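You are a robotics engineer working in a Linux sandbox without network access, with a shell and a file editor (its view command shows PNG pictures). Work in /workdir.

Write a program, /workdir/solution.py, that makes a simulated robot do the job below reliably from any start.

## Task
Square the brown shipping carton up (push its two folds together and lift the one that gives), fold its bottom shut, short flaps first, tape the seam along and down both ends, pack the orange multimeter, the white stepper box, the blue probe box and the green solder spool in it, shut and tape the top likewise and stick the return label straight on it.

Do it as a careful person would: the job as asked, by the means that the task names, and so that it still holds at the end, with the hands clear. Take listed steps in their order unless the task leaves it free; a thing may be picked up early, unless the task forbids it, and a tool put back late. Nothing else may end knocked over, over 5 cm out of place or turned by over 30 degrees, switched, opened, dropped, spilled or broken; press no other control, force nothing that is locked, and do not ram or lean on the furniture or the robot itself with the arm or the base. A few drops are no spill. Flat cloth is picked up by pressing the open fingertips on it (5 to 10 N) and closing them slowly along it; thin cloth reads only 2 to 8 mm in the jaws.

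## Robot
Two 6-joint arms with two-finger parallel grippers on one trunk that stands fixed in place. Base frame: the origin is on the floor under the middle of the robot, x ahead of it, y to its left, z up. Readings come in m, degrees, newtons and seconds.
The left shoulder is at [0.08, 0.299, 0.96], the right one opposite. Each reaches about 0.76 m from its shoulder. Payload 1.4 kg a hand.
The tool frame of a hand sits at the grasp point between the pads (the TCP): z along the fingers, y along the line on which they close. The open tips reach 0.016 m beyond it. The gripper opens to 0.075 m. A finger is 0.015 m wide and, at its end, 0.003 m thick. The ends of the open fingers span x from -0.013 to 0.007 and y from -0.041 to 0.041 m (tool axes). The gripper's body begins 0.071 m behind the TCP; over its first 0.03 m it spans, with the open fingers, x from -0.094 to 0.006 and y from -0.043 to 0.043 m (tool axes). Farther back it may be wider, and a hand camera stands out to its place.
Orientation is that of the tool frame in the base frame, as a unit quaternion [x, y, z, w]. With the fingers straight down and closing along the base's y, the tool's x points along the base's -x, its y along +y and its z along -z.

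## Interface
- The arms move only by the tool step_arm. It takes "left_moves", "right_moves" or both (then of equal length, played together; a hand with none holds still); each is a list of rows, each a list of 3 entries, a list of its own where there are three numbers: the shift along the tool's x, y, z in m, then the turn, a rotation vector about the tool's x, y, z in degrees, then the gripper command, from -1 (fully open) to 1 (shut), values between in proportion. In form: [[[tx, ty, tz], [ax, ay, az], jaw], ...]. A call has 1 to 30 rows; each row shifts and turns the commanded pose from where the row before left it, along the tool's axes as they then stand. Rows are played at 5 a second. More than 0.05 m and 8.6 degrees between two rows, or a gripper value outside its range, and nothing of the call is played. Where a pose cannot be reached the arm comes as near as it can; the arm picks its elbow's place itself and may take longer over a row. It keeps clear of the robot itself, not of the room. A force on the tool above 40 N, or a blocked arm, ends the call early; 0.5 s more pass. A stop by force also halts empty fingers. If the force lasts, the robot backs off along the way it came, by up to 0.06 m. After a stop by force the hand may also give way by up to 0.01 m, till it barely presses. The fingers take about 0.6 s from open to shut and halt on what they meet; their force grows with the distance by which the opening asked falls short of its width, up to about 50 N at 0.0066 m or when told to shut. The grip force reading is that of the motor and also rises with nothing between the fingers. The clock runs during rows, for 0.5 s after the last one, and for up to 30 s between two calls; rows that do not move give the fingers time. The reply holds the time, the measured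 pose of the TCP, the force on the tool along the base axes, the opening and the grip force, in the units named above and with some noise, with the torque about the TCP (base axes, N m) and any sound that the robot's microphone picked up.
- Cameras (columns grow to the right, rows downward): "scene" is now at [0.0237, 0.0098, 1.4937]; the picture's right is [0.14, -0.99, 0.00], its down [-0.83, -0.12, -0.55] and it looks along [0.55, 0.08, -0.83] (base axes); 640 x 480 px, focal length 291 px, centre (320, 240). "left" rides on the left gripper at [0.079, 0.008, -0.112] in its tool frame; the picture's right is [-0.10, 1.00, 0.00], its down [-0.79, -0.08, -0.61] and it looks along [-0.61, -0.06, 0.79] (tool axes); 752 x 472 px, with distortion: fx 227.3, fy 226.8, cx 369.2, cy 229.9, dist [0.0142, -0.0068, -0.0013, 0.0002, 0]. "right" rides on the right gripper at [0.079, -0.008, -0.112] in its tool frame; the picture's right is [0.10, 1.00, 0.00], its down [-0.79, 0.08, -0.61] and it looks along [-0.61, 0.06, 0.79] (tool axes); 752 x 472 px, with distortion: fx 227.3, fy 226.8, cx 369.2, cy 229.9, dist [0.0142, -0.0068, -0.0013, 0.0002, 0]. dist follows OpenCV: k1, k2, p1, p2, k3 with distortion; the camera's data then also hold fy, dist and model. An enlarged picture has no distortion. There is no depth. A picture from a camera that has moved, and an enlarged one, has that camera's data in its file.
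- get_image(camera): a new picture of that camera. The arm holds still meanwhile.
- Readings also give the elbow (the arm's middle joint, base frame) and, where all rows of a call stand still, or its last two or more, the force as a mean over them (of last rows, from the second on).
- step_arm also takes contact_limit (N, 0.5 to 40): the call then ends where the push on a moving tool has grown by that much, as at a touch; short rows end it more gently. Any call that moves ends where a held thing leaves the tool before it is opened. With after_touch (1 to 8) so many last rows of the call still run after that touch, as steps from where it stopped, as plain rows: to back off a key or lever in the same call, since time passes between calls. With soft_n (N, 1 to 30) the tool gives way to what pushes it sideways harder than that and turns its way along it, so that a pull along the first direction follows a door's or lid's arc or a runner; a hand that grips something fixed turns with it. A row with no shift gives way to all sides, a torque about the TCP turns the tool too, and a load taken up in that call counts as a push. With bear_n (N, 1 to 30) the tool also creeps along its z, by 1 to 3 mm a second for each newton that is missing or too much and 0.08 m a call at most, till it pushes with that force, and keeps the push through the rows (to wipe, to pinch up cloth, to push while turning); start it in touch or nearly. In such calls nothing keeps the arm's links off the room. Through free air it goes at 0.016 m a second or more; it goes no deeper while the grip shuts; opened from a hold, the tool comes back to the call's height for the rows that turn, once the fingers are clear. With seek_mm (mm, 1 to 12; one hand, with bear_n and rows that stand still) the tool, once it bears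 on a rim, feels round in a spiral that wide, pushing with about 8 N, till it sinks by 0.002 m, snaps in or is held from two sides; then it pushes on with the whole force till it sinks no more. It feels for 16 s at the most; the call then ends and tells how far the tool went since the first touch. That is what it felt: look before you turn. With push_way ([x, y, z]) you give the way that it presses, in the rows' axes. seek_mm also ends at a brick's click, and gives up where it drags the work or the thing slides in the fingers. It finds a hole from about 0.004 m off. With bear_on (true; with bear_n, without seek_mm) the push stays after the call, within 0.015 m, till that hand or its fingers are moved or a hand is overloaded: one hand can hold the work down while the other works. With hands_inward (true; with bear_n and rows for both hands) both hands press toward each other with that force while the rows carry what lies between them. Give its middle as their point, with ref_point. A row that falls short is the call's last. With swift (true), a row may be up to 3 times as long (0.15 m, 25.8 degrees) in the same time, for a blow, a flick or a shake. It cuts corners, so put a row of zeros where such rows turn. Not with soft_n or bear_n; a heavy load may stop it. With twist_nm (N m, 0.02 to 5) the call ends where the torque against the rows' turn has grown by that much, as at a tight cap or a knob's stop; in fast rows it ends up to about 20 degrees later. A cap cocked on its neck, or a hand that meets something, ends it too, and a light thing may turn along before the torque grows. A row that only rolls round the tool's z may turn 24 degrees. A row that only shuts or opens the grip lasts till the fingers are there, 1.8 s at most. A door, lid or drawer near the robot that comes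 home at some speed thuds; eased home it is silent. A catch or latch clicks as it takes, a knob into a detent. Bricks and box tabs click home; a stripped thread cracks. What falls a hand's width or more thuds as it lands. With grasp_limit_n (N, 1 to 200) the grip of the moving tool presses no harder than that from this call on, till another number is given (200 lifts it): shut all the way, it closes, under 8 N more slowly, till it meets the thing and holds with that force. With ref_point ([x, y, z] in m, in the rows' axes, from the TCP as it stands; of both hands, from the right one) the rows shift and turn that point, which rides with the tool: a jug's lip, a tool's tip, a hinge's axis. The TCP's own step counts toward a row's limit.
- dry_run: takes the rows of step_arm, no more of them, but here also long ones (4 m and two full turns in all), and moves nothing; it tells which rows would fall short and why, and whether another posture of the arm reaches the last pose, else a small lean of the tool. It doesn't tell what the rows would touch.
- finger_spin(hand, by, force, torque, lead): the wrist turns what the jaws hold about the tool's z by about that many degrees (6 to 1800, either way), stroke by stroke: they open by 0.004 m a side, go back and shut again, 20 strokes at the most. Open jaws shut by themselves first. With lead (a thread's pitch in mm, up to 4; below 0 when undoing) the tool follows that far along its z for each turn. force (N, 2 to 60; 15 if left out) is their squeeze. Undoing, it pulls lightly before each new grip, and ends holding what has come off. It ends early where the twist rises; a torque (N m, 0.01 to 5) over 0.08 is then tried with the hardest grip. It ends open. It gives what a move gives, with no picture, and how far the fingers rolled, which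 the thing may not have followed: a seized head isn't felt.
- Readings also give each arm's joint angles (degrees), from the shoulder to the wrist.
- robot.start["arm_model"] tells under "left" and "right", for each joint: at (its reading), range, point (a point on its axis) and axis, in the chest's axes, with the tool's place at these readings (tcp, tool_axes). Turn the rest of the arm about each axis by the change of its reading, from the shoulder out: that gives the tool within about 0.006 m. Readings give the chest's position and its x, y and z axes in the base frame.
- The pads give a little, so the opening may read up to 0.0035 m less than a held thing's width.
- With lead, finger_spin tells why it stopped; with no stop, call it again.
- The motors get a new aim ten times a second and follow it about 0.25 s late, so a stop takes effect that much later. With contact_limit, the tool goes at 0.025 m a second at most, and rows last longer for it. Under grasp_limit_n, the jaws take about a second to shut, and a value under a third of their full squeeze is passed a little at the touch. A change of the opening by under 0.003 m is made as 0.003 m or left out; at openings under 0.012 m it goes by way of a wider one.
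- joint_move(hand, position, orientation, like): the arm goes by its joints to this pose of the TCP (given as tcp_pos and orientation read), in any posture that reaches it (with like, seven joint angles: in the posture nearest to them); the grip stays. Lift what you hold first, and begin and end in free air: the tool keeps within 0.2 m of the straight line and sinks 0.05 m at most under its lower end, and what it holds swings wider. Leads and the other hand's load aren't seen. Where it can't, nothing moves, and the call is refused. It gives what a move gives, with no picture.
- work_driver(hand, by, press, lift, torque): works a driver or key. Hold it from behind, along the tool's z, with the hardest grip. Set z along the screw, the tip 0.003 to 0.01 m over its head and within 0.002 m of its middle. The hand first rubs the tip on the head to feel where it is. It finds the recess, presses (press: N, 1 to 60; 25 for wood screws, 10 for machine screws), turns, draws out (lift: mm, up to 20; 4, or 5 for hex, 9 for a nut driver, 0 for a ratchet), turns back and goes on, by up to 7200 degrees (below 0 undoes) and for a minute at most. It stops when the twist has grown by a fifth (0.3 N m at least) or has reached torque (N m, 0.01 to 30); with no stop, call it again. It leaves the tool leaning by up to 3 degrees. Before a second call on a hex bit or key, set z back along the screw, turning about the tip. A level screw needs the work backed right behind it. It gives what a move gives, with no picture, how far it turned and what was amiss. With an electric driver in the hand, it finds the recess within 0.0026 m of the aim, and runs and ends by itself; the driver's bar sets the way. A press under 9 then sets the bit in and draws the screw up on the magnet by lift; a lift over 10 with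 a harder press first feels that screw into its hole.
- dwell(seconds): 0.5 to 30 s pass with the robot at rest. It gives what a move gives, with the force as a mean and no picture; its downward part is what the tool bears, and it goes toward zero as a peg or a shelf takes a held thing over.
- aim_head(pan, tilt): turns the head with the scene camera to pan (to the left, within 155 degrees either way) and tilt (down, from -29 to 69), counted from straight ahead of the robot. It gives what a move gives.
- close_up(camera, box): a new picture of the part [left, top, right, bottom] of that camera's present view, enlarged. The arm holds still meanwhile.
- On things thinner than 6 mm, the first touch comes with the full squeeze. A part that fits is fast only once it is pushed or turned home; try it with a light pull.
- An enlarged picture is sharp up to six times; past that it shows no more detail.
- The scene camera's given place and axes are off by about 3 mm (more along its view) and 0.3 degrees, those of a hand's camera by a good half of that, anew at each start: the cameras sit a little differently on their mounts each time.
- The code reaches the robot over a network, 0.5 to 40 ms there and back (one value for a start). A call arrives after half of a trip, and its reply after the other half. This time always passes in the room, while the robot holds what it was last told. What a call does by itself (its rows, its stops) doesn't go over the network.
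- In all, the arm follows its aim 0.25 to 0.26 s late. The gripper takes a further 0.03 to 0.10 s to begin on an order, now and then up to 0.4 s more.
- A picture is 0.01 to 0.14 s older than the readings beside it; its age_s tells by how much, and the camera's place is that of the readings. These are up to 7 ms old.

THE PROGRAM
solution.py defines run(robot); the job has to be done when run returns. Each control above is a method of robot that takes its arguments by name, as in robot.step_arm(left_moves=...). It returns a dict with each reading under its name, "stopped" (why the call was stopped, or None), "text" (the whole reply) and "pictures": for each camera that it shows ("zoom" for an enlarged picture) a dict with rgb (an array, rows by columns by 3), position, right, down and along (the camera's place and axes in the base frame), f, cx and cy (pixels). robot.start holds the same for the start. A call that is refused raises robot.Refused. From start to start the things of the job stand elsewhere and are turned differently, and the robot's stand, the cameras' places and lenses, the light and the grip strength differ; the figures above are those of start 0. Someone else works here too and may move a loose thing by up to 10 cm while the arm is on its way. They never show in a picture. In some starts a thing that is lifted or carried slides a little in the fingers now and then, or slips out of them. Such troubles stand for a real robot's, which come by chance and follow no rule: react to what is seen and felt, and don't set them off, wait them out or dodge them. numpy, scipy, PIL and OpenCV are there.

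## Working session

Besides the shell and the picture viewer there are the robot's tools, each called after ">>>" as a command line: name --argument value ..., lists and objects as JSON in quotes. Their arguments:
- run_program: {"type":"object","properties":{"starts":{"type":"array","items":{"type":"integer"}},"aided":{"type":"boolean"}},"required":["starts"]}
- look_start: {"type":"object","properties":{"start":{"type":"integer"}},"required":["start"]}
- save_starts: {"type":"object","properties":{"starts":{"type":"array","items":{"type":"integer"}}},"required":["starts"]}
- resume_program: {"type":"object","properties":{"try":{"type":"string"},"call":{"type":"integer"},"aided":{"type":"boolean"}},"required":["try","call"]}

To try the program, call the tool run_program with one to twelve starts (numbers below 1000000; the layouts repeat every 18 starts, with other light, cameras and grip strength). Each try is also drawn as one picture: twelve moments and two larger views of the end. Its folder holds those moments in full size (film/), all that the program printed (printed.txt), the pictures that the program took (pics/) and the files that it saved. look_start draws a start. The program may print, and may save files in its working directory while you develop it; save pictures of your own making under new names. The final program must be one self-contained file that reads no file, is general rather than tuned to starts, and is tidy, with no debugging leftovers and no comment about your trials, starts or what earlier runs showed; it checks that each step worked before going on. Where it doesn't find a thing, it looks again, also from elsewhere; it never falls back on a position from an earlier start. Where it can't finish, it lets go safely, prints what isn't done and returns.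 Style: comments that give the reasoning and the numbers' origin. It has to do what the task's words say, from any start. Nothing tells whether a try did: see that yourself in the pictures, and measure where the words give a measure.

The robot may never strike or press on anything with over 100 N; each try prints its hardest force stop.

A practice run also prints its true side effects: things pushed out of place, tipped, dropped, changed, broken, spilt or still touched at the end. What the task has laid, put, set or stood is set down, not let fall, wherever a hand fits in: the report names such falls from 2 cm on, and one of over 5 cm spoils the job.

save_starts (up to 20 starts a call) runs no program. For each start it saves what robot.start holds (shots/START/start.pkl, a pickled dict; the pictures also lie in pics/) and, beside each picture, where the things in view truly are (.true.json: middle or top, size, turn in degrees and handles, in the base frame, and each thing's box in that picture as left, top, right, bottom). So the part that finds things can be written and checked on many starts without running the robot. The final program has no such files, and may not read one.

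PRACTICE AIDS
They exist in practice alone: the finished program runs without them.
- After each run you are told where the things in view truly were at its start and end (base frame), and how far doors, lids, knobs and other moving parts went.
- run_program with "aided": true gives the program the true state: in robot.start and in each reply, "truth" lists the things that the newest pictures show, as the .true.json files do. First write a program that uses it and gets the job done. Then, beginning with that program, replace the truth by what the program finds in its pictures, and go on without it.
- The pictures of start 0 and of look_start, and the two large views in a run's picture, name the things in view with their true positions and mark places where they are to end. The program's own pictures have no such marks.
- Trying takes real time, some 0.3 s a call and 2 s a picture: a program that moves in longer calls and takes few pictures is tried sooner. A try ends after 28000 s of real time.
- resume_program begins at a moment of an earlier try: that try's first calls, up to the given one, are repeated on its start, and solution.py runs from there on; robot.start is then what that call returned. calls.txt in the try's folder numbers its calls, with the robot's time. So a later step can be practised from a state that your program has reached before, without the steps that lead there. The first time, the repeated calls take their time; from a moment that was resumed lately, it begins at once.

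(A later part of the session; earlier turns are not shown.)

View /workdir/pics/m.png

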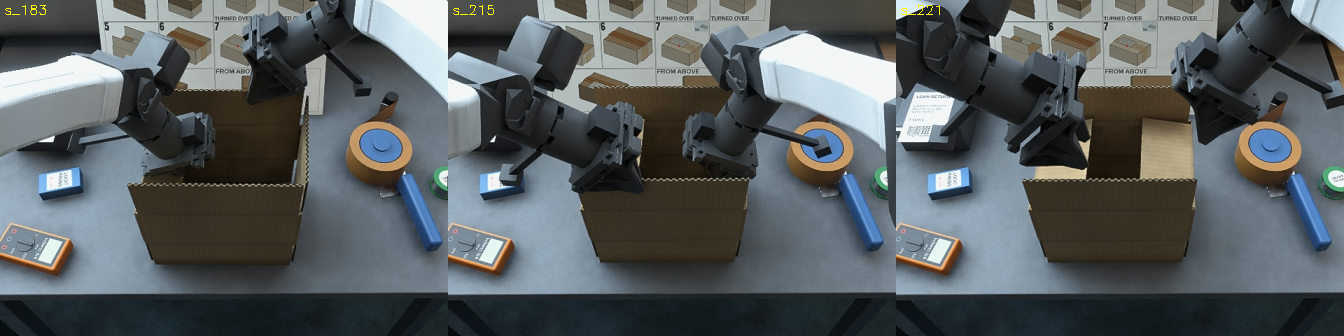

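```bash
cd /workdir; ls; ls src exp; ls runs | tail -5; cat src/kin.py src/rig.py
```

```text
boxfit.py
build.py
dev.py
exp
fitm.py
fitm2.py
handview.py
kin_test.py
last.sh
lay.py
match.py
mont.py
o0.txt
o1.txt
pfit.py
pics
runs
sfm.py
shots
solution.py
src
start0
stiff.py
t1.py
t2.py
t3.py
t4.py
t5.py
truthtab.py
world.py
exp:
boxlib.py
boxlib2.py
e1.py
e10.py
e11.py
e12.py
e13.py
e14.py
e15.py
e16.py
e17.py
e2.py
e3.py
e4.py
e5.py
e6.py
e7.py
e8.py
e9.py
gunlib.py
sqlib.py

src:
body.py
calib.py
devkit.py
kin.py
rig.py
031_start0
032_start0
033_start0
034_start0
035_start0
import numpy as np
import cv2
from scipy.optimize import least_squares
from scipy.spatial.transform import Rotation

UP = np.array([0.0, 0.0, 1.0])
SIDE = {"left": 1.0, "right": -1.0}


def vec(*values):
    return np.array(values, float)


def unit(v):
    return np.asarray(v, float) / np.linalg.norm(v)


def rot(axis, degrees):
    return Rotation.from_rotvec(unit(axis) * np.radians(degrees)).as_matrix()


def rotvec(R):
    return np.degrees(Rotation.from_matrix(R).as_rotvec())


def wrap(angle, period=360.0):
    return (angle + period / 2) % period - period / 2


def pose(p=(0, 0, 0), R=None):
    T = np.eye(4)
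    T[:3, 3] = p
    if R is not None:
        T[:3, :3] = R
    return T


def inv(T):
    return pose(-T[:3, :3].T @ T[:3, 3], T[:3, :3].T)


def apply(T, points):
    return np.asarray(points, float) @ T[:3, :3].T + T[:3, 3]


def axes(z, x):
    """Tool axes with the fingers along z and the camera's side (+x) as near to x as may be."""
    z = unit(z)
    x = unit(np.asarray(x, float) - z * (z @ np.asarray(x, float)))
    return np.column_stack([x, np.cross(z, x), z])


def blend(A, B, s):
    turn = Rotation.from_matrix(A[:3, :3].T @ B[:3, :3]).as_rotvec()
    return pose(A[:3, 3] + s * (B[:3, 3] - A[:3, 3]), A[:3, :3] @ Rotation.from_rotvec(turn * s).as_matrix())


# Link lengths and joint ranges, read from robot.start["arm_model"] (the same for both arms).
UPPER_ARM, FOREARM, FOREARM_RISE, WRIST_LINK, HAND, HAND_OFFSET = 0.264, 0.245, 0.060, 0.074, 0.1663, 0.044
SHOULDER_Z, YAW_AXIS_X, YAW_AXIS_Y, SHOULDER_AHEAD = 0.96, 0.06, 0.30, 0.02
JOINT_LOW = vec(-148, -88, 2, -88, 2, -118)
JOINT_HIGH = vec(173, 118, 175, 88, 178, 118)


def links(hand, q):
    """Frames of the six joints (each after its turn) and of the tool, for joint angles q."""
    s = SIDE[hand]
    steps = [((YAW_AXIS_X, s * YAW_AXIS_Y, SHOULDER_Z), (0, 0, -s), q[0]),
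             ((SHOULDER_AHEAD, 0, 0), (0, 1, 0), q[1]),
             ((0, 0, UPPER_ARM), (0, 1, 0), q[2] - 90),
             ((FOREARM, 0, FOREARM_RISE), (0, 1, 0), q[3]),
             ((WRIST_LINK, 0, 0), (0, 0, s), q[4] - 90),
             ((0, 0, 0), (-s, 0, 0), q[5])]
    T, frames = np.eye(4), []
    for offset, axis, angle in steps:
        T = T @ pose(offset, rot(axis, angle))
        frames.append(T)
    frames.append(T @ pose((HAND, 0, -HAND_OFFSET), axes((1, 0, 0), (0, 0, -1))))
    return frames


def solve_joints(hand, T):
    """Joint angles (elbow up) for a tool pose, and their least distance from a limit in degrees."""
    s = SIDE[hand]
    R = T[:3, :3]
    wrist = apply(T, (-HAND_OFFSET, 0, -HAND)) - vec(YAW_AXIS_X, s * YAW_AXIS_Y, SHOULDER_Z)
    yaw = np.degrees(np.arctan2(wrist[1], wrist[0]))
    back = rot(UP, -yaw)
    z = back @ R[:, 2]
    pitch = np.degrees(np.arctan2(-z[2], z[0]))
    pitch += 360 * (pitch < -120)
    swing = np.degrees(np.arcsin(np.clip(z[1], -1, 1)))
    x = (rot((0, 1, 0), pitch) @ rot(UP, swing)).T @ back @ R[:, 0]
    roll = np.degrees(np.arctan2(x[1], -x[2]))
    ahead = np.hypot(*wrist[:2]) - SHOULDER_AHEAD - WRIST_LINK * np.cos(np.radians(pitch))
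    above = wrist[2] + WRIST_LINK * np.sin(np.radians(pitch))
    fore, reach = np.hypot(FOREARM, FOREARM_RISE), np.hypot(ahead, above)
    cos_elbow = (reach ** 2 - UPPER_ARM ** 2 - fore ** 2) / (2 * UPPER_ARM * fore)
    bend = np.arccos(np.clip(cos_elbow, -1, 1))
    q2 = np.degrees(np.arctan2(ahead, above) - np.arctan2(fore * np.sin(bend), UPPER_ARM + fore * np.cos(bend)))
    q3 = np.degrees(bend + np.arctan2(FOREARM_RISE, FOREARM))
    q = vec(-s * yaw, q2, q3, pitch - q2 - q3 + 90, 90 + s * swing, -s * roll)
    stretch = np.degrees(bend) - 15 if cos_elbow < 1 else -15 - 1000 * (reach - UPPER_ARM - fore)
    return q, min(np.min(q - JOINT_LOW), np.min(JOINT_HIGH - q), stretch)


def joint_torques(hand, q, point, force):
    """The torque at each joint (N m) that makes the tool exert a force at a point given in the tool frame."""
    frames, s = links(hand, q), SIDE[hand]
    at = apply(frames[-1], point)
    own_axes = ((0, 0, -s), (0, 1, 0), (0, 1, 0), (0, 1, 0), (0, 0, s), (-s, 0, 0))
    return np.array([(T[:3, :3] @ axis) @ np.cross(at - T[:3, 3], force) for T, axis in zip(frames, own_axes)])
from kin import *

HANDS = ("left", "right")
OPEN, SHUT = -1.0, 1.0
MAX_OPENING = 0.075
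TABLE = 0.74

# Joint friction leaves each motor this many degrees short of its command; the gears' play loses a little more.
DEAD_BAND = vec(0.5, 1.5, 1.0, 1.35, 0.9, 0.8)
SAG = vec(0, -0.25, -0.2, 0, 0, 0)
STIFFNESS = np.radians(vec(80, 80, 80, 10, 10, 10))  # N m per degree
TIP = vec(0, 0, 0.016)
PLAY = vec(0.2, 0.07, 0.03, 0.05, 0.08, 0.06)


def jaw_for(width):
    return float(np.clip(1 - 2 * width / MAX_OPENING, -1, 1))


class Failed(Exception):
    """A step that cannot be finished."""


class Camera:
    """A picture with its pinhole model (the lens distortion is taken out)."""

    def __init__(self, picture):
        self.rgb = np.ascontiguousarray(picture["rgb"])
        self.K = np.array([[picture["f"], 0, picture["cx"] - 0.5], [0, picture.get("fy", picture["f"]), picture["cy"] - 0.5], [0, 0, 1.0]])
        if picture.get("dist") is not None and np.any(picture["dist"]):
            self.rgb = cv2.undistort(self.rgb, self.K, np.asarray(picture["dist"], float))
        R = np.column_stack([picture["right"], picture["down"], picture["along"]])
        self.T = pose(picture["position"], Rotation.from_matrix(R).as_matrix())

    def project(self, points):
        c = apply(inv(self.T), points) @ self.K.T
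        return c[..., :2] / np.maximum(c[..., 2:], 1e-6)

    def own_rays(self, pixels):
        pixels = np.asarray(pixels, float)
        rays = np.concatenate([pixels, np.ones(pixels.shape[:-1] + (1,))], -1) @ np.linalg.inv(self.K).T
        return rays / np.linalg.norm(rays, axis=-1, keepdims=True)

    def rays(self, pixels):
        return self.own_rays(pixels) @ self.T[:3, :3].T

    def on_plane(self, pixels, point, normal=UP):
        rays = self.rays(pixels)
        return self.T[:3, 3] + rays * (((np.asarray(point) - self.T[:3, 3]) @ normal) / (rays @ normal))[..., None]

    def at_height(self, pixels, z):
        return self.on_plane(pixels, (0, 0, z))


def small_pose(x):
    """A pose from a shift (m) and a rotation vector (degrees)."""
    return pose(x[:3], Rotation.from_rotvec(np.radians(x[3:6])).as_matrix())


class Arm:
    """One arm: its errors (found by calibrate) and what it was last told."""

    def __init__(self, hand, aim):
        self.hand = hand
        self.zero, self.base, self.mount = np.zeros(6), np.zeros(3), np.eye(4)
        self.aim, self.goal, self.jaw = aim, aim, OPEN
        self.heading, self.trim = np.zeros(6), np.zeros(6)
        self.push, self.push_at, self.weight, self.weight_at, self.bend = np.zeros(3), TIP, 0.0, TIP, np.zeros(6)

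    def true_pose(self, q, heading):
        return pose(self.base) @ links(self.hand, q + self.zero - PLAY * heading)[-1]

    def joints_for(self, T):
        return solve_joints(self.hand, pose(-self.base) @ T)[0] - self.zero

    def margin(self, T):
        """Degrees that the tightest joint has to spare at this true pose."""
        q, spare = solve_joints(self.hand, pose(-self.base) @ T)
        q = q - self.zero
        return min(spare + 6, np.min(q - JOINT_LOW), np.min(JOINT_HIGH - q))

    def command_for(self, T, push):
        """The pose to command so that the tool comes to rest at T: each joint is led by its dead band."""
        q = self.joints_for(T)
        change = q - self.joints_for(self.goal)
        self.heading = np.clip(self.heading + change / 0.15, -1, 1)
        self.trim = self.trim * np.exp(-np.abs(change).max() / 30)
        self.goal, self.push = T, push
        torque = joint_torques(self.hand, q, self.push_at, self.push) + joint_torques(self.hand, q, self.weight_at, self.weight * UP)
        self.bend = torque / STIFFNESS
        q = q + (DEAD_BAND + PLAY) * self.heading + SAG + self.bend + self.trim
        return links(self.hand, np.clip(q, JOINT_LOW + 0.5, JOINT_HIGH - 0.5))[-1]


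class Rig:
    """The robot, moved and read in true base-frame poses."""

    def __init__(self, robot):
        self.robot, self.reply = robot, robot.start
        self.arm = {h: Arm(h, self.read(h)) for h in HANDS}
        self.head_mount = np.eye(4)

    def read(self, hand):
        return pose(self.reply[hand + "_tcp_pos"], Rotation.from_quat(self.reply[hand + "_orientation"]).as_matrix())

    def joints(self, hand):
        return np.array(self.reply[hand + "_joint angles"])[[0, 1, 3, 4, 5, 6]]

    def lag(self, hand):
        return solve_joints(hand, self.arm[hand].aim)[0] - self.joints(hand)

    def at(self, hand):
        """Where the tool truly is."""
        q = solve_joints(hand, self.read(hand))[0]
        return self.arm[hand].true_pose((q + self.joints(hand)) / 2, np.tanh(2 * self.lag(hand) / DEAD_BAND))

    def goal(self, hand):
        return self.arm[hand].goal

    def force(self, hand):
        return np.array(self.reply.get(hand + "_mean force", self.reply[hand + "_wrist_force"]))

    def width(self, hand):
        return self.reply[hand + "_width"]

    def move(self, paths, jaws=None, speed=0.03, turn=6.0, push=None, **options):
        """Move each hand straight through its poses (equally many), speed metres and turn degrees a row at most."""
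        paths = {h: [p] if np.ndim(p) == 2 else list(p) for h, p in paths.items()}
        for h, jaw in (jaws or {}).items():
            self.arm[h].jaw = jaw
        fine, shares = self.subdivide({h: [self.goal(h)] + paths[h] for h in paths}, speed, turn)
        aims = {}
        for h in paths:
            arm, count = self.arm[h], len(paths[h])
            wanted = np.asarray((push or {}).get(h, arm.push), float)
            pushes = np.linspace(arm.push, wanted, count + 1) if wanted.ndim == 1 else np.vstack([arm.push, wanted])
            pushes = np.column_stack([np.interp(shares, range(count + 1), part) for part in pushes.T])
            aims[h] = [arm.aim] + [arm.command_for(T, force) for T, force in zip(fine[h], pushes)]
        rows = self.subdivide(aims, 0.049, 8.4)[0]
        for first in range(0, len(next(iter(rows.values()))), 30):
            moves = {}
            for h in rows:
                arm = self.arm[h]
                moves[h + "_moves"] = []
                for T in rows[h][first:first + 30]:
                    step, arm.aim = inv(arm.aim) @ T, T
                    moves[h + "_moves"].append([step[:3, 3].tolist(), rotvec(step[:3, :3]).tolist(), arm.jaw])
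            self.reply = self.robot.step_arm(**moves, **options)
            if self.reply["stopped"]:
                for h in rows:
                    self.restart(h)
                return False
        return True

    @staticmethod
    def subdivide(paths, speed, turn):
        fine, shares = {h: [] for h in paths}, []
        for k in range(1, len(next(iter(paths.values())))):
            gaps = [inv(path[k - 1]) @ path[k] for path in paths.values()]
            count = max(max(np.linalg.norm(g[:3, 3]) / speed, np.linalg.norm(rotvec(g[:3, :3])) / turn) for g in gaps)
            count = max(1, int(np.ceil(count - 1e-6)))
            for h, path in paths.items():
                fine[h] += [blend(path[k - 1], path[k], (i + 1) / count) for i in range(count)]
            shares += [k - 1 + (i + 1) / count for i in range(count)]
        return fine, shares

    def restart(self, hand):
        """After a stop the robot goes on from where the tool stands."""
        arm = self.arm[hand]
        arm.aim = self.read(hand)
        arm.goal, arm.heading, arm.trim, arm.push = self.at(hand), np.zeros(6), np.zeros(6), np.zeros(3)

    def reach(self, paths, jaws=None, within=0.0015, **options):
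        """Move as above, ease to a halt, and trim the commands until the tools stand at their goals."""
        paths = {h: [self.goal(h)] + ([p] if np.ndim(p) == 2 else list(p)) for h, p in paths.items()}
        length = max(max(np.linalg.norm(p[-1][:3, 3] - p[-2][:3, 3]) for p in paths.values()), 1e-6)
        ease = [1 - left / length for left in (0.025, 0.01, 0.003) if left < 0.8 * length] + [1, 1]
        if not self.move({h: p[1:-1] + [blend(p[-2], p[-1], s) for s in ease] for h, p in paths.items()}, jaws, **options):
            return False
        return self.settle(*paths, within=within)

    def settle(self, *hands, within=0.0015, tries=3):
        for _ in range(tries):
            off = [h for h in hands if np.linalg.norm(self.at(h)[:3, 3] - self.goal(h)[:3, 3]) > within]
            if not off:
                break
            for h in off:
                arm = self.arm[h]
                miss = arm.joints_for(arm.goal) - arm.joints_for(self.at(h))
                # A joint that has to go on gets its miss added; one that has to turn back first crosses its dead band.
                lag, far = self.lag(h) - SAG - arm.bend, np.abs(miss) > 0.1
                onward = lag * np.sign(miss) > 0.6 * DEAD_BAND
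                change = np.where(far, np.where(onward, miss, miss + 0.9 * DEAD_BAND * np.sign(miss) - lag), 0)
                heading = np.where(far, np.sign(miss), arm.heading)
                arm.trim = np.clip(arm.trim + change - (DEAD_BAND + PLAY) * (heading - arm.heading), -3, 3)
                arm.heading = heading
            if not self.move({h: [self.goal(h)] * 3 for h in off}):
                return False
        return True

    def swing(self, hand, T):
        """A long way through free air, by the joints."""
        arm = self.arm[hand]
        arm.trim = np.zeros(6)
        aim = arm.command_for(T, np.zeros(3))
        self.reply = self.robot.joint_move(hand=hand, position=aim[:3, 3].tolist(), orientation=Rotation.from_matrix(aim[:3, :3]).as_quat().tolist(),
                                           like=np.insert(arm.joints_for(T), 2, 0.0).tolist())
        arm.aim = aim
        if self.reply["stopped"]:
            self.restart(hand)

    def grip(self, hand, jaw, **options):
        self.move({hand: [self.goal(hand)] * 3}, {hand: jaw}, **options)
        return self.width(hand)

    def look(self, name, box=None):
        """A picture, or an enlarged part of it, with the camera's true pose."""
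        if box is None:
            cam = Camera(self.robot.get_image(camera=name)["pictures"][name])
        else:
            cam = Camera(self.robot.close_up(camera=name, box=[int(round(v)) for v in box])["pictures"]["zoom"])
        if name == "scene":
            cam.T = cam.T @ self.head_mount
        else:
            cam.T = self.at(name) @ inv(self.read(name)) @ cam.T @ self.arm[name].mount
        return cam


def tool(tip, along, camera_side=(-1, 0, -1), lead=0.016):
    """The tool pose that puts the fingertips (lead beyond the TCP) at tip, pointing along."""
    R = axes(along, camera_side)
    return pose(np.asarray(tip, float) - lead * R[:, 2], R)
```

```bash
cd /workdir; cat src/calib.py src/devkit.py exp/sqlib.py exp/boxlib.py
```

```text
from rig import *


def parked(hand):
    return pose((0.24, SIDE[hand] * 0.56, 1.06), axes((0.3, SIDE[hand] * 0.3, -1), (-1, 0, 0)))


# Left-hand poses (mirrored for the right) for the self-calibration: place of the TCP, point it aims at, roll.
# They spread each joint over the range that the job uses, and stay over 0.15 m above the table.
SURVEY = [((0.36, 0.38, 0.98), (0.55, 0.15, 0.74), -30), ((0.42, 0.28, 0.91), (0.48, 0.20, 0.74), 20),
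          ((0.46, 0.22, 0.93), (0.50, -0.15, 0.80), -70), ((0.30, 0.22, 0.92), (0.62, 0.10, 0.76), 0),
          ((0.44, 0.08, 0.90), (0.48, 0.05, 0.74), -15), ((0.36, 0.05, 1.03), (0.60, 0.15, 0.76), 60),
          ((0.36, -0.06, 0.93), (0.52, -0.12, 0.74), 10), ((0.45, 0.0, 0.98), (0.62, -0.20, 0.80), -60),
          ((0.28, 0.12, 0.92), (0.48, 0.0, 0.74), 85), ((0.44, 0.16, 1.04), (0.72, 0.05, 0.88), 15)]
# The gripper's own outline in its camera's picture.
OWN_GRIPPER = np.array([[150, 472], [160, 290], [275, 170], [335, 170], [335, 300], [405, 300], [405, 170], [465, 170], [585, 290], [595, 472]])


def features(cam, on_hand):
    grey = cv2.cvtColor(cam.rgb, cv2.COLOR_RGB2GRAY)
    mask = np.ones(grey.shape, np.uint8)
    if on_hand:
        cv2.fillPoly(mask, [OWN_GRIPPER], 0)
    else:
        grey = cv2.GaussianBlur(grey, (0, 0), 0.8)
    keys, descriptors = cv2.SIFT_create(1500, 3, 0.015, 10, 1.6, True).detectAndCompute(grey, mask)
    if len(keys) < 20:
        return None
    return cam.own_rays([k.pt for k in keys]), np.sqrt(descriptors / descriptors.sum(1, keepdims=True))


def match_features(found, first_hand):
    """Pairs of rays (picture, picture, ray, ray) that show the same point."""
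    pairs = []
    for j in range(first_hand, len(found)):
        for i in range(j):
            if found[i] is None or found[j] is None:
                continue
            (rays_i, looks_i), (rays_j, looks_j) = found[i], found[j]
            distance = 2 - 2 * looks_i @ looks_j.T
            two = np.partition(distance, 1, axis=1)
            clear = np.flatnonzero(two[:, 0] < 0.6 * two[:, 1])
            if len(clear) < 12:
                continue
            a, b = rays_i[clear], rays_j[distance[clear].argmin(1)]
            good = cv2.findEssentialMat(a[:, :2] / a[:, 2:], b[:, :2] / b[:, 2:], np.eye(3), cv2.RANSAC, 0.999, 0.004)[1]
            if good is not None and good.sum() >= 12:
                good = good[:, 0] > 0
                pairs.append((np.full(good.sum(), i), np.full(good.sum(), j), a[good], b[good]))
    if not pairs:
        raise Failed("the cameras show too little to calibrate the arms")
    return [np.concatenate(column) for column in zip(*pairs)]


def survey(rig):
    """Hand-camera pictures from many postures, each with its joint readings."""
    shots = []
    for hand in HANDS:
        mirror = vec(1, SIDE[hand], 1)
        for place, target, roll in SURVEY:
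            place, target = mirror * place, mirror * target
            rig.swing(hand, pose(place, axes(target - place, (-1, 0, -1)) @ rot(UP, roll * SIDE[hand])))
            rig.reply = rig.robot.dwell(seconds=0.5)
            cam = Camera(rig.robot.get_image(camera=hand)["pictures"][hand])
            q = (rig.joints(hand) + solve_joints(hand, rig.read(hand))[0]) / 2
            shots.append(dict(hand=hand, cam=cam, q=q, heading=np.tanh(2 * rig.lag(hand) / DEAD_BAND), seat=inv(rig.read(hand)) @ cam.T))
        rig.swing(hand, parked(hand))
    return shots


def calibrate(rig, tiles, shots):
    """Fit each arm's joint zeros, base shift and camera mount so that matched rays of all cameras meet."""
    i, j, a, b = match_features([features(c, False) for c in tiles] + [features(s["cam"], True) for s in shots], len(tiles))
    # Spread of each unknown: the wrist joints err by degrees, the mounts as the robot's description says.
    one_arm = [1, 1, 1, 3, 3, 3] + [0.015] * 3 + [0.0017] * 3 + [0.18] * 3
    spread = np.array(one_arm * 2 + [0.003] * 3 + [0.3] * 3)
    head_poses = [c.T for c in tiles]

    def cameras(x):
        x = x * spread
        for k, hand in enumerate(HANDS):
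            arm, own = rig.arm[hand], x[15 * k:15 * k + 15]
            arm.zero, arm.base, arm.mount = own[:6], own[6:9], small_pose(own[9:])
        rig.head_mount = small_pose(x[30:])
        return np.array([T @ rig.head_mount for T in head_poses]
                        + [rig.arm[s["hand"]].true_pose(s["q"], s["heading"]) @ s["seat"] @ rig.arm[s["hand"]].mount for s in shots])

    def misses(x):
        T = cameras(x)
        ray_a, ray_b = np.einsum("nij,nj->ni", T[i, :3, :3], a), np.einsum("nij,nj->ni", T[j, :3, :3], b)
        between = T[j, :3, 3] - T[i, :3, 3]
        plane_a, plane_b = np.cross(between, ray_a), np.cross(between, ray_b)
        return 227 * (plane_a * ray_b).sum(1) / np.sqrt((plane_a ** 2).sum(1) + (plane_b ** 2).sum(1))

    x = np.zeros(len(spread))
    for reach in (20, 8, 3, 1.5, 1, 0.7, 0.7):
        miss = misses(x)
        slope = np.array([(misses(x + 1e-3 * e) - miss) / 1e-3 for e in np.eye(len(x))]).T
        step = np.zeros(len(x))
        for _ in range(5):
            weight = 1 / (1 + ((miss + slope @ step) / reach) ** 2)
            step = -np.linalg.solve((slope.T * weight) @ slope + np.eye(len(x)), slope.T @ (weight * miss) + x)
        x += step
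    error = np.median(np.abs(misses(x)))
    for cam, T in zip(tiles + [s["cam"] for s in shots], cameras(x)):
        cam.T = T
    for hand in HANDS:
        rig.arm[hand].goal = rig.at(hand)
    return error, len(i)
from rig import *
import pickle, os, json, time
np.set_printoptions(precision=4, suppress=True, linewidth=170)
LOG = []
def log(*a):
    with open('log.txt', 'a') as f:
        print(*[np.round(x, 4) if isinstance(x, (float, np.floating)) else x for x in a], file=f)
class Counted:
    def __init__(self, robot, n=0):
        self._r, self.n, self.start, self.Refused, self.truth = robot, n, robot.start, robot.Refused, {}
        self._note(robot.start)
    def _note(self, r):
        for t in r.get('truth', []) or []: self.truth[t['name']] = dict(t, n=self.n)
    def __getattr__(self, name):
        f = getattr(self._r, name)
        def call(**kw):
            self.n += 1
            r = f(**kw); self._note(r)
            if r.get('stopped'): log('  STOPPED call', self.n, name, r['stopped'])
            t = r.get('text', '')
            for line in t.split('\n'):
                if any(w in line.lower() for w in ('sound', 'short', 'heard', 'left the')) and name != 'dry_run': log('  NOTE call', self.n, line[:300])
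            return r
        return call
def checkpoint(name, rig, state=None):
    robot, rig.robot = rig.robot, None
    pickle.dump(dict(n=robot.n, rig={k: v for k, v in rig.__dict__.items() if k not in ('arm', 'full')}, arms={h: a.__dict__ for h, a in rig.arm.items()}, state=state), open(f'ck_{name}.pkl', 'wb'))
    rig.robot = robot
    log('CHECKPOINT', name, 'call', robot.n, 't', rig.reply['t'])
def restore(robot, run, name):
    d = pickle.load(open(f'/workdir/runs/{run}/ck_{name}.pkl', 'rb'))
    rig = Rig.__new__(Rig); rig.__dict__.update(d['rig']); rig.robot = Counted(robot, d['n']); rig.arm = {}
    for h, a in d['arms'].items():
        rig.arm[h] = Arm(h, a['aim']); rig.arm[h].__dict__.update(a)
    if 'full' in (d['state'] or {}):
        rig.full = Camera.__new__(Camera); rig.full.K, rig.full.T = d['state']['full']
    return rig, d['state']
def snap(rig, name, centre=None, half=110, cam='scene'):
    if centre is None: c = rig.look(cam)
    else:
        u, v = rig.full.project(centre) if cam == 'scene' else centre
        u = np.clip(u, half, 640 - half); v = np.clip(v, half * .75, 480 - half * .75)
        c = rig.look(cam, (u - half, v - half * .75, u + half, v + half * .75))
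    cv2.imwrite(f's_{name}.png', c.rgb[..., ::-1]); json.dump(dict(K=c.K.tolist(), T=c.T.tolist()), open(f's_{name}.json', 'w'))
    return c
def show(rig, label, hands=HANDS):
    log(label, f'[{rig.robot.n}]', *[f"{h[0]}: p{rig.at(h)[:3,3]} miss{((rig.at(h)[:3,3]-rig.goal(h)[:3,3])*1000).round(1)} F{rig.force(h)} w{rig.width(h)}" for h in hands])
def angles(rig):
    T = rig.robot.truth
    o = ''
    for k, t in T.items():
        if t['n'] != rig.robot.n: continue
        if 'now' in t: o += ''.join(w[0] for w in k.split()[3:]).upper() + ('k' if 'back' in k else '') + f"={t['now']:.0f} "
        elif k == 'brown shipping carton' or 'gun' in k: o += f"{k.split()[-1]}{t['centre']} yaw{t['yaw']} tilt{t['tilt']} "
    log('   truth', o)
def rec(rig, hands=HANDS):
    with open('rec.pkl', 'ab') as f:
        for h in hands:
            pickle.dump(dict(h=h, aim=rig.arm[h].aim, q=rig.joints(h), read=rig.read(h), F=rig.force(h), M=np.array(rig.reply[h + '_ft_torque']), mean=h + '_mean force' in rig.reply), f)
def hsnap(rig, name, hand, point, half=60):
    """close-up of a world point with a hand camera"""
    c = rig.look(hand); u, v = c.project(point)
    u = np.clip(u, half, 752 - half); v = np.clip(v, half * .628, 472 - half * .628)
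    c = rig.look(hand, (u - half, v - half * .628, u + half, v + half * .628))
    cv2.imwrite(f's_{name}.png', c.rgb[..., ::-1]); json.dump(dict(K=c.K.tolist(), T=c.T.tolist()), open(f's_{name}.json', 'w'))
    return c
DOWN=axes((0,0,-1),(-1,0,0))
def finger(p,lean,tilt,own=(0,0,0.016),yaw=0):
    R=rot(UP,yaw)@rot((1,0,0),lean)@rot((0,1,0),-tilt)@DOWN
    return pose(np.asarray(p)-R@np.asarray(own),R)
HALF_L,HALF_W,WALL=0.1135,0.0785,0.091
def frame(x,y,yaw): return pose((x,y,0.738),rot(UP,yaw))
def clasp(hand,centre,pitch,lean=45,out=0.0):
    """tool pose in the box's frame: open fingertips on the end wall, camera towards the box"""
    s=SIDE[hand]
    R=rot((0,1,0),pitch)@axes((np.cos(np.radians(lean)),-s*np.sin(np.radians(lean)),0),(0,-s,0))
    return pose(vec(centre[0],s*(HALF_L+out),centre[1])-R@vec(0.004,0,0.015),R)
def tbox(g):
    g.look('scene');T={k[len('brown shipping carton '):] or 'front wall':t for k,t in g.robot.truth.items() if t['n']==g.robot.n and k.startswith('brown')}
    return T
def tlog(g,label=''):
    T=tbox(g);f=T.get('front wall')
    log(label,g.robot.n,f and (f['centre'],f['yaw'],f['tilt']),' '.join(''.join(w[0] if w!='back' else 'k' for w in k.split())+f"={t['now']:.0f}" for k,t in T.items() if 'now' in t and abs(t['now'])>1))
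    return T
def quarter(g,W0,W1,h0,h1,at,p0=22,lean=48,width=0.05,F=6):
    """h0,h1: height of the walls' centre before and after; at: contact (x,z) from that centre"""
    own={h:clasp(h,at,p0,lean) for h in HANDS}
    C0,C1=W0@pose((0,0,h0)),W1@pose((0,0,h1))
    off=lambda C,d:{h:C@clasp(h,at,p0,lean,d) for h in HANDS}
    for h in HANDS:
        g.arm[h].push_at=TIP
        g.swing(h,pose((0,0,0.12))@off(C0,0.04)[h])
    g.move({h:pose((0,0,0.03))@T for h,T in off(C0,0.03).items()},{h:jaw_for(width) for h in HANDS})
    g.reach(off(C0,0.015))
    sq=lambda C,F:{h:-SIDE[h]*F*C[:3,1] for h in HANDS}
    g.move(off(C0,0),speed=0.004);g.move({h:[T]*4 for h,T in off(C0,0).items()},push=sq(C0,F));show(g,'clasped');tlog(g)
    path=[]
    for s in np.linspace(0,1,13):
        C=blend(C0,C1,s);a=np.radians(90*s)
        C[2,3]+=0.012+0.055*np.sin(2*a)**0.7 if 0<s<1 else 0.012
        path.append(C@pose((0,0,0),rot((0,1,0),90*s)))
    log('margin',[round(min(g.arm[h].margin(C@own[h]) for h in HANDS)) for C in path])
    g.move({h:[C@own[h] for C in path[:7]] for h in HANDS},speed=0.01,turn=4);show(g,'mid');tlog(g);snap(g,f'{g.robot.n}',C0[:3,3],140)
    g.move({h:[C@own[h] for C in path[7:]] for h in HANDS},speed=0.01,turn=4,push=sq(C1,F));show(g,'turned');tlog(g)
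    C=C1@pose((0,0,-0.002),rot((0,1,0),90))
    g.move({h:[C@own[h]]*2 for h in HANDS},speed=0.004);show(g,'down');tlog(g);snap(g,f'{g.robot.n}',C0[:3,3],140)
    g.move({h:[C@own[h]]*4 for h in HANDS},push=sq(C1,0))
    g.move(off(C,0.025),speed=0.008);tlog(g,'free')
    g.move({h:pose((0,0,0.12))@T for h,T in off(C,0.05).items()})
def flap_pinch(hand,lean=30,y0=0.0,depth=0.025,back=0.0,side=1):
    """tool pose in the lying box's frame: jaws astride the upper long flap's near edge"""
    s=SIDE[hand]
    R=axes((np.cos(np.radians(lean)),-s*np.sin(np.radians(lean)),0),(0,-s*side,0))
    return pose(vec(-0.122+depth,y0,0.0768)-(0.016+back)*R[:,2],R)
def about_y(T,deg,at=None):
    at=T[:3,3] if at is None else at
    return pose(at,rot((0,1,0),deg))@pose(-at)@T
def raise_up(g,W0,W1,h1,e0=20,e1=0,lean=50):
    C0=W0@pose((0,0,0.0785));h='right'
    P=lambda e,back=0: about_y(flap_pinch(h,lean,0.0,0.028,back,-1),e,vec(-0.11,0,0.0768))
    g.swing(h,pose((-0.03,0,0.08))@C0@P(e0,0.04))
    g.move({h:pose((-0.03,0,0))@C0@P(e0,0.04)},{h:jaw_for(0.05)});g.reach({h:C0@P(e0)},speed=0.015);tlog(g,'in');snap(g,f'{g.robot.n}',C0[:3,3],130)
    g.move({h:[pose((0,0,0.004))@C0@P(e0)]*3},{h:jaw_for(0.012)})
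    log('w',g.grip(h,SHUT),g.grip(h,SHUT));tlog(g,'shut')
    C1=W1@pose((0,0,h1));path=[]
    for s in np.linspace(0,1,10):
        C=blend(C0,C1,min(1,s*1.3));a=np.radians(90*s)
        C[2,3]=0.738+max(0.122*np.sin(a)*h1/0.122+0.0785*np.cos(a),0)+0.035*np.sin(np.pi*s)**0.6
        path.append(C@pose((0,0,0),rot((0,1,0),90*s))@P(e0+(e1-e0)*s))
    log([round(g.arm[h].margin(T)) for T in path])
    for k in (0,3,6):
        g.move({h:path[k+1:k+4]},speed=0.012,turn=4);show(g,'p',[h]);tlog(g);snap(g,f'{g.robot.n}',C0[:3,3]+0.05*UP,130)
    g.grip(h,jaw_for(0.03));tlog(g,'open')
    g.move({h:pose((0,0,0.06))@g.goal(h)},speed=0.015);tlog(g,'free')
def sidew(hand,tip,lean,pitch=90):
    s=SIDE[hand]
    R=rot((0,1,0),pitch)@axes((np.cos(np.radians(lean)),-s*np.sin(np.radians(lean)),0),(0,s,0))
    return pose(vec(*tip)-R@vec(0,0,0.016),R)
def on_flap(half,phi,r,off):
    s,c=np.sin(np.radians(phi)),np.cos(np.radians(phi))
    return half-r*s+off*c,r*c+off*s
def fold_short(g,W,z0,upto=135):
    def P(h,phi,off=0.008):
        a,z=on_flap(0.11,phi,0.058,off);return W@sidew(h,(0,SIDE[h]*a,z0+0.087+z),32,85)
    log([[round(g.arm[h].margin(P(h,a))) for a in (0,45,90,135)] for h in HANDS])
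    for h in HANDS: g.swing(h,pose((0,0,0.04))@P(h,0,0.035))
    g.reach({h:P(h,0,0.025) for h in HANDS},{h:SHUT for h in HANDS})
    for seq in ((0,15,30,45),(60,75,90),(105,120),(upto,)):
        g.move({h:[P(h,a) for a in seq] for h in HANDS},speed=0.008);show(g,seq[-1]);tlog(g)
    snap(g,f'{g.robot.n}',W[:3,3]+0.15*UP,130)
    g.move({h:[P(h,a) for a in (110,90,70)]+[pose((0,SIDE[h]*0.05,0.07))@P(h,70)] for h in HANDS},speed=0.015);tlog(g,'released')
def fold_long(g,W,z0,upto=92):
    def P(h,phi,off=0.008):
        a,z=on_flap(0.075,phi,0.058,off);return W@sidew(h,(-SIDE[h]*a,SIDE[h]*0.012,z0+0.091+z),48,85)
    log([[round(g.arm[h].margin(P(h,a))) for a in (0,45,90)] for h in HANDS])
    g.move({h:pose((0,SIDE[h]*0.03,0.05))@P(h,0,0.035) for h in HANDS})
    g.reach({h:P(h,0,0.03) for h in HANDS})
    for seq in ((0,15,30,45),(60,75),(upto,)):
        g.move({h:[P(h,a) for a in seq] for h in HANDS},speed=0.008);show(g,seq[-1]);tlog(g)
    snap(g,f'{g.robot.n}',W[:3,3]+0.15*UP,130)
    g.move({h:[P(h,a) for a in (70,50,30,15)]+[pose((0,SIDE[h]*0.05,0.05))@P(h,15)] for h in HANDS},speed=0.015);tlog(g,'released')
def hold_flap(g,W,h,z0,far,y0):
    T=W@sidew(h,(far*0.0768,y0,z0+0.091+0.076-0.028),50,90)
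    g.swing(h,pose((0,0,0.07))@T);g.reach({h:T},{h:jaw_for(0.045)},speed=0.02);g.grip(h,SHUT);log('w',g.grip(h,SHUT))
def let_go(g,h):
    g.grip(h,jaw_for(0.035));g.move({h:pose((0,0,0.07))@g.goal(h)},speed=0.02)
def other(h): return 'left' if h=='right' else 'right'
def fold_one(g,W,h,z0,far,skew,upto=145,F=4.2):
    o=other(h)
    def P(phi,off=0.008):
        a,z=on_flap(0.11,phi,0.063,off);x=far*np.interp(phi,(55,110),(0.05,0.015))
        return W@sidew(h,(x,SIDE[h]*a+skew,z0+0.087+z),np.interp(phi,(90,140),(32,26)),90-8*far)
    f=lambda phi:W[:3,:3]@vec(0,-SIDE[h]*np.cos(np.radians(phi)),-np.sin(np.radians(phi)))*F*min(1,phi/12)
    g.swing(h,pose((0,0,0.04))@P(0,0.035))
    g.reach({h:P(0,0.025)},{h:SHUT})
    for seq in ((0,7,15),(22,30),(45,),(60,75),(90,),(105,120),(135,),(upto,)):
        g.move({h:[P(a) for a in seq],o:[g.goal(o)]*len(seq)},speed=0.008,push={h:[f(a) for a in seq],o:[-f(a)*vec(1,1,0) for a in seq]});show(g,seq[-1],[h]);tlog(g)
    snap(g,f'{g.robot.n}',W[:3,3]+0.15*UP,130)
    g.move({h:[P(a) for a in (120,100,80)],o:[g.goal(o)]*3},speed=0.015,push={h:vec(0,0,0),o:vec(0,0,0)})
    g.move({h:pose((0,SIDE[h]*0.05,0.08))@P(80)});tlog(g,'released')
```

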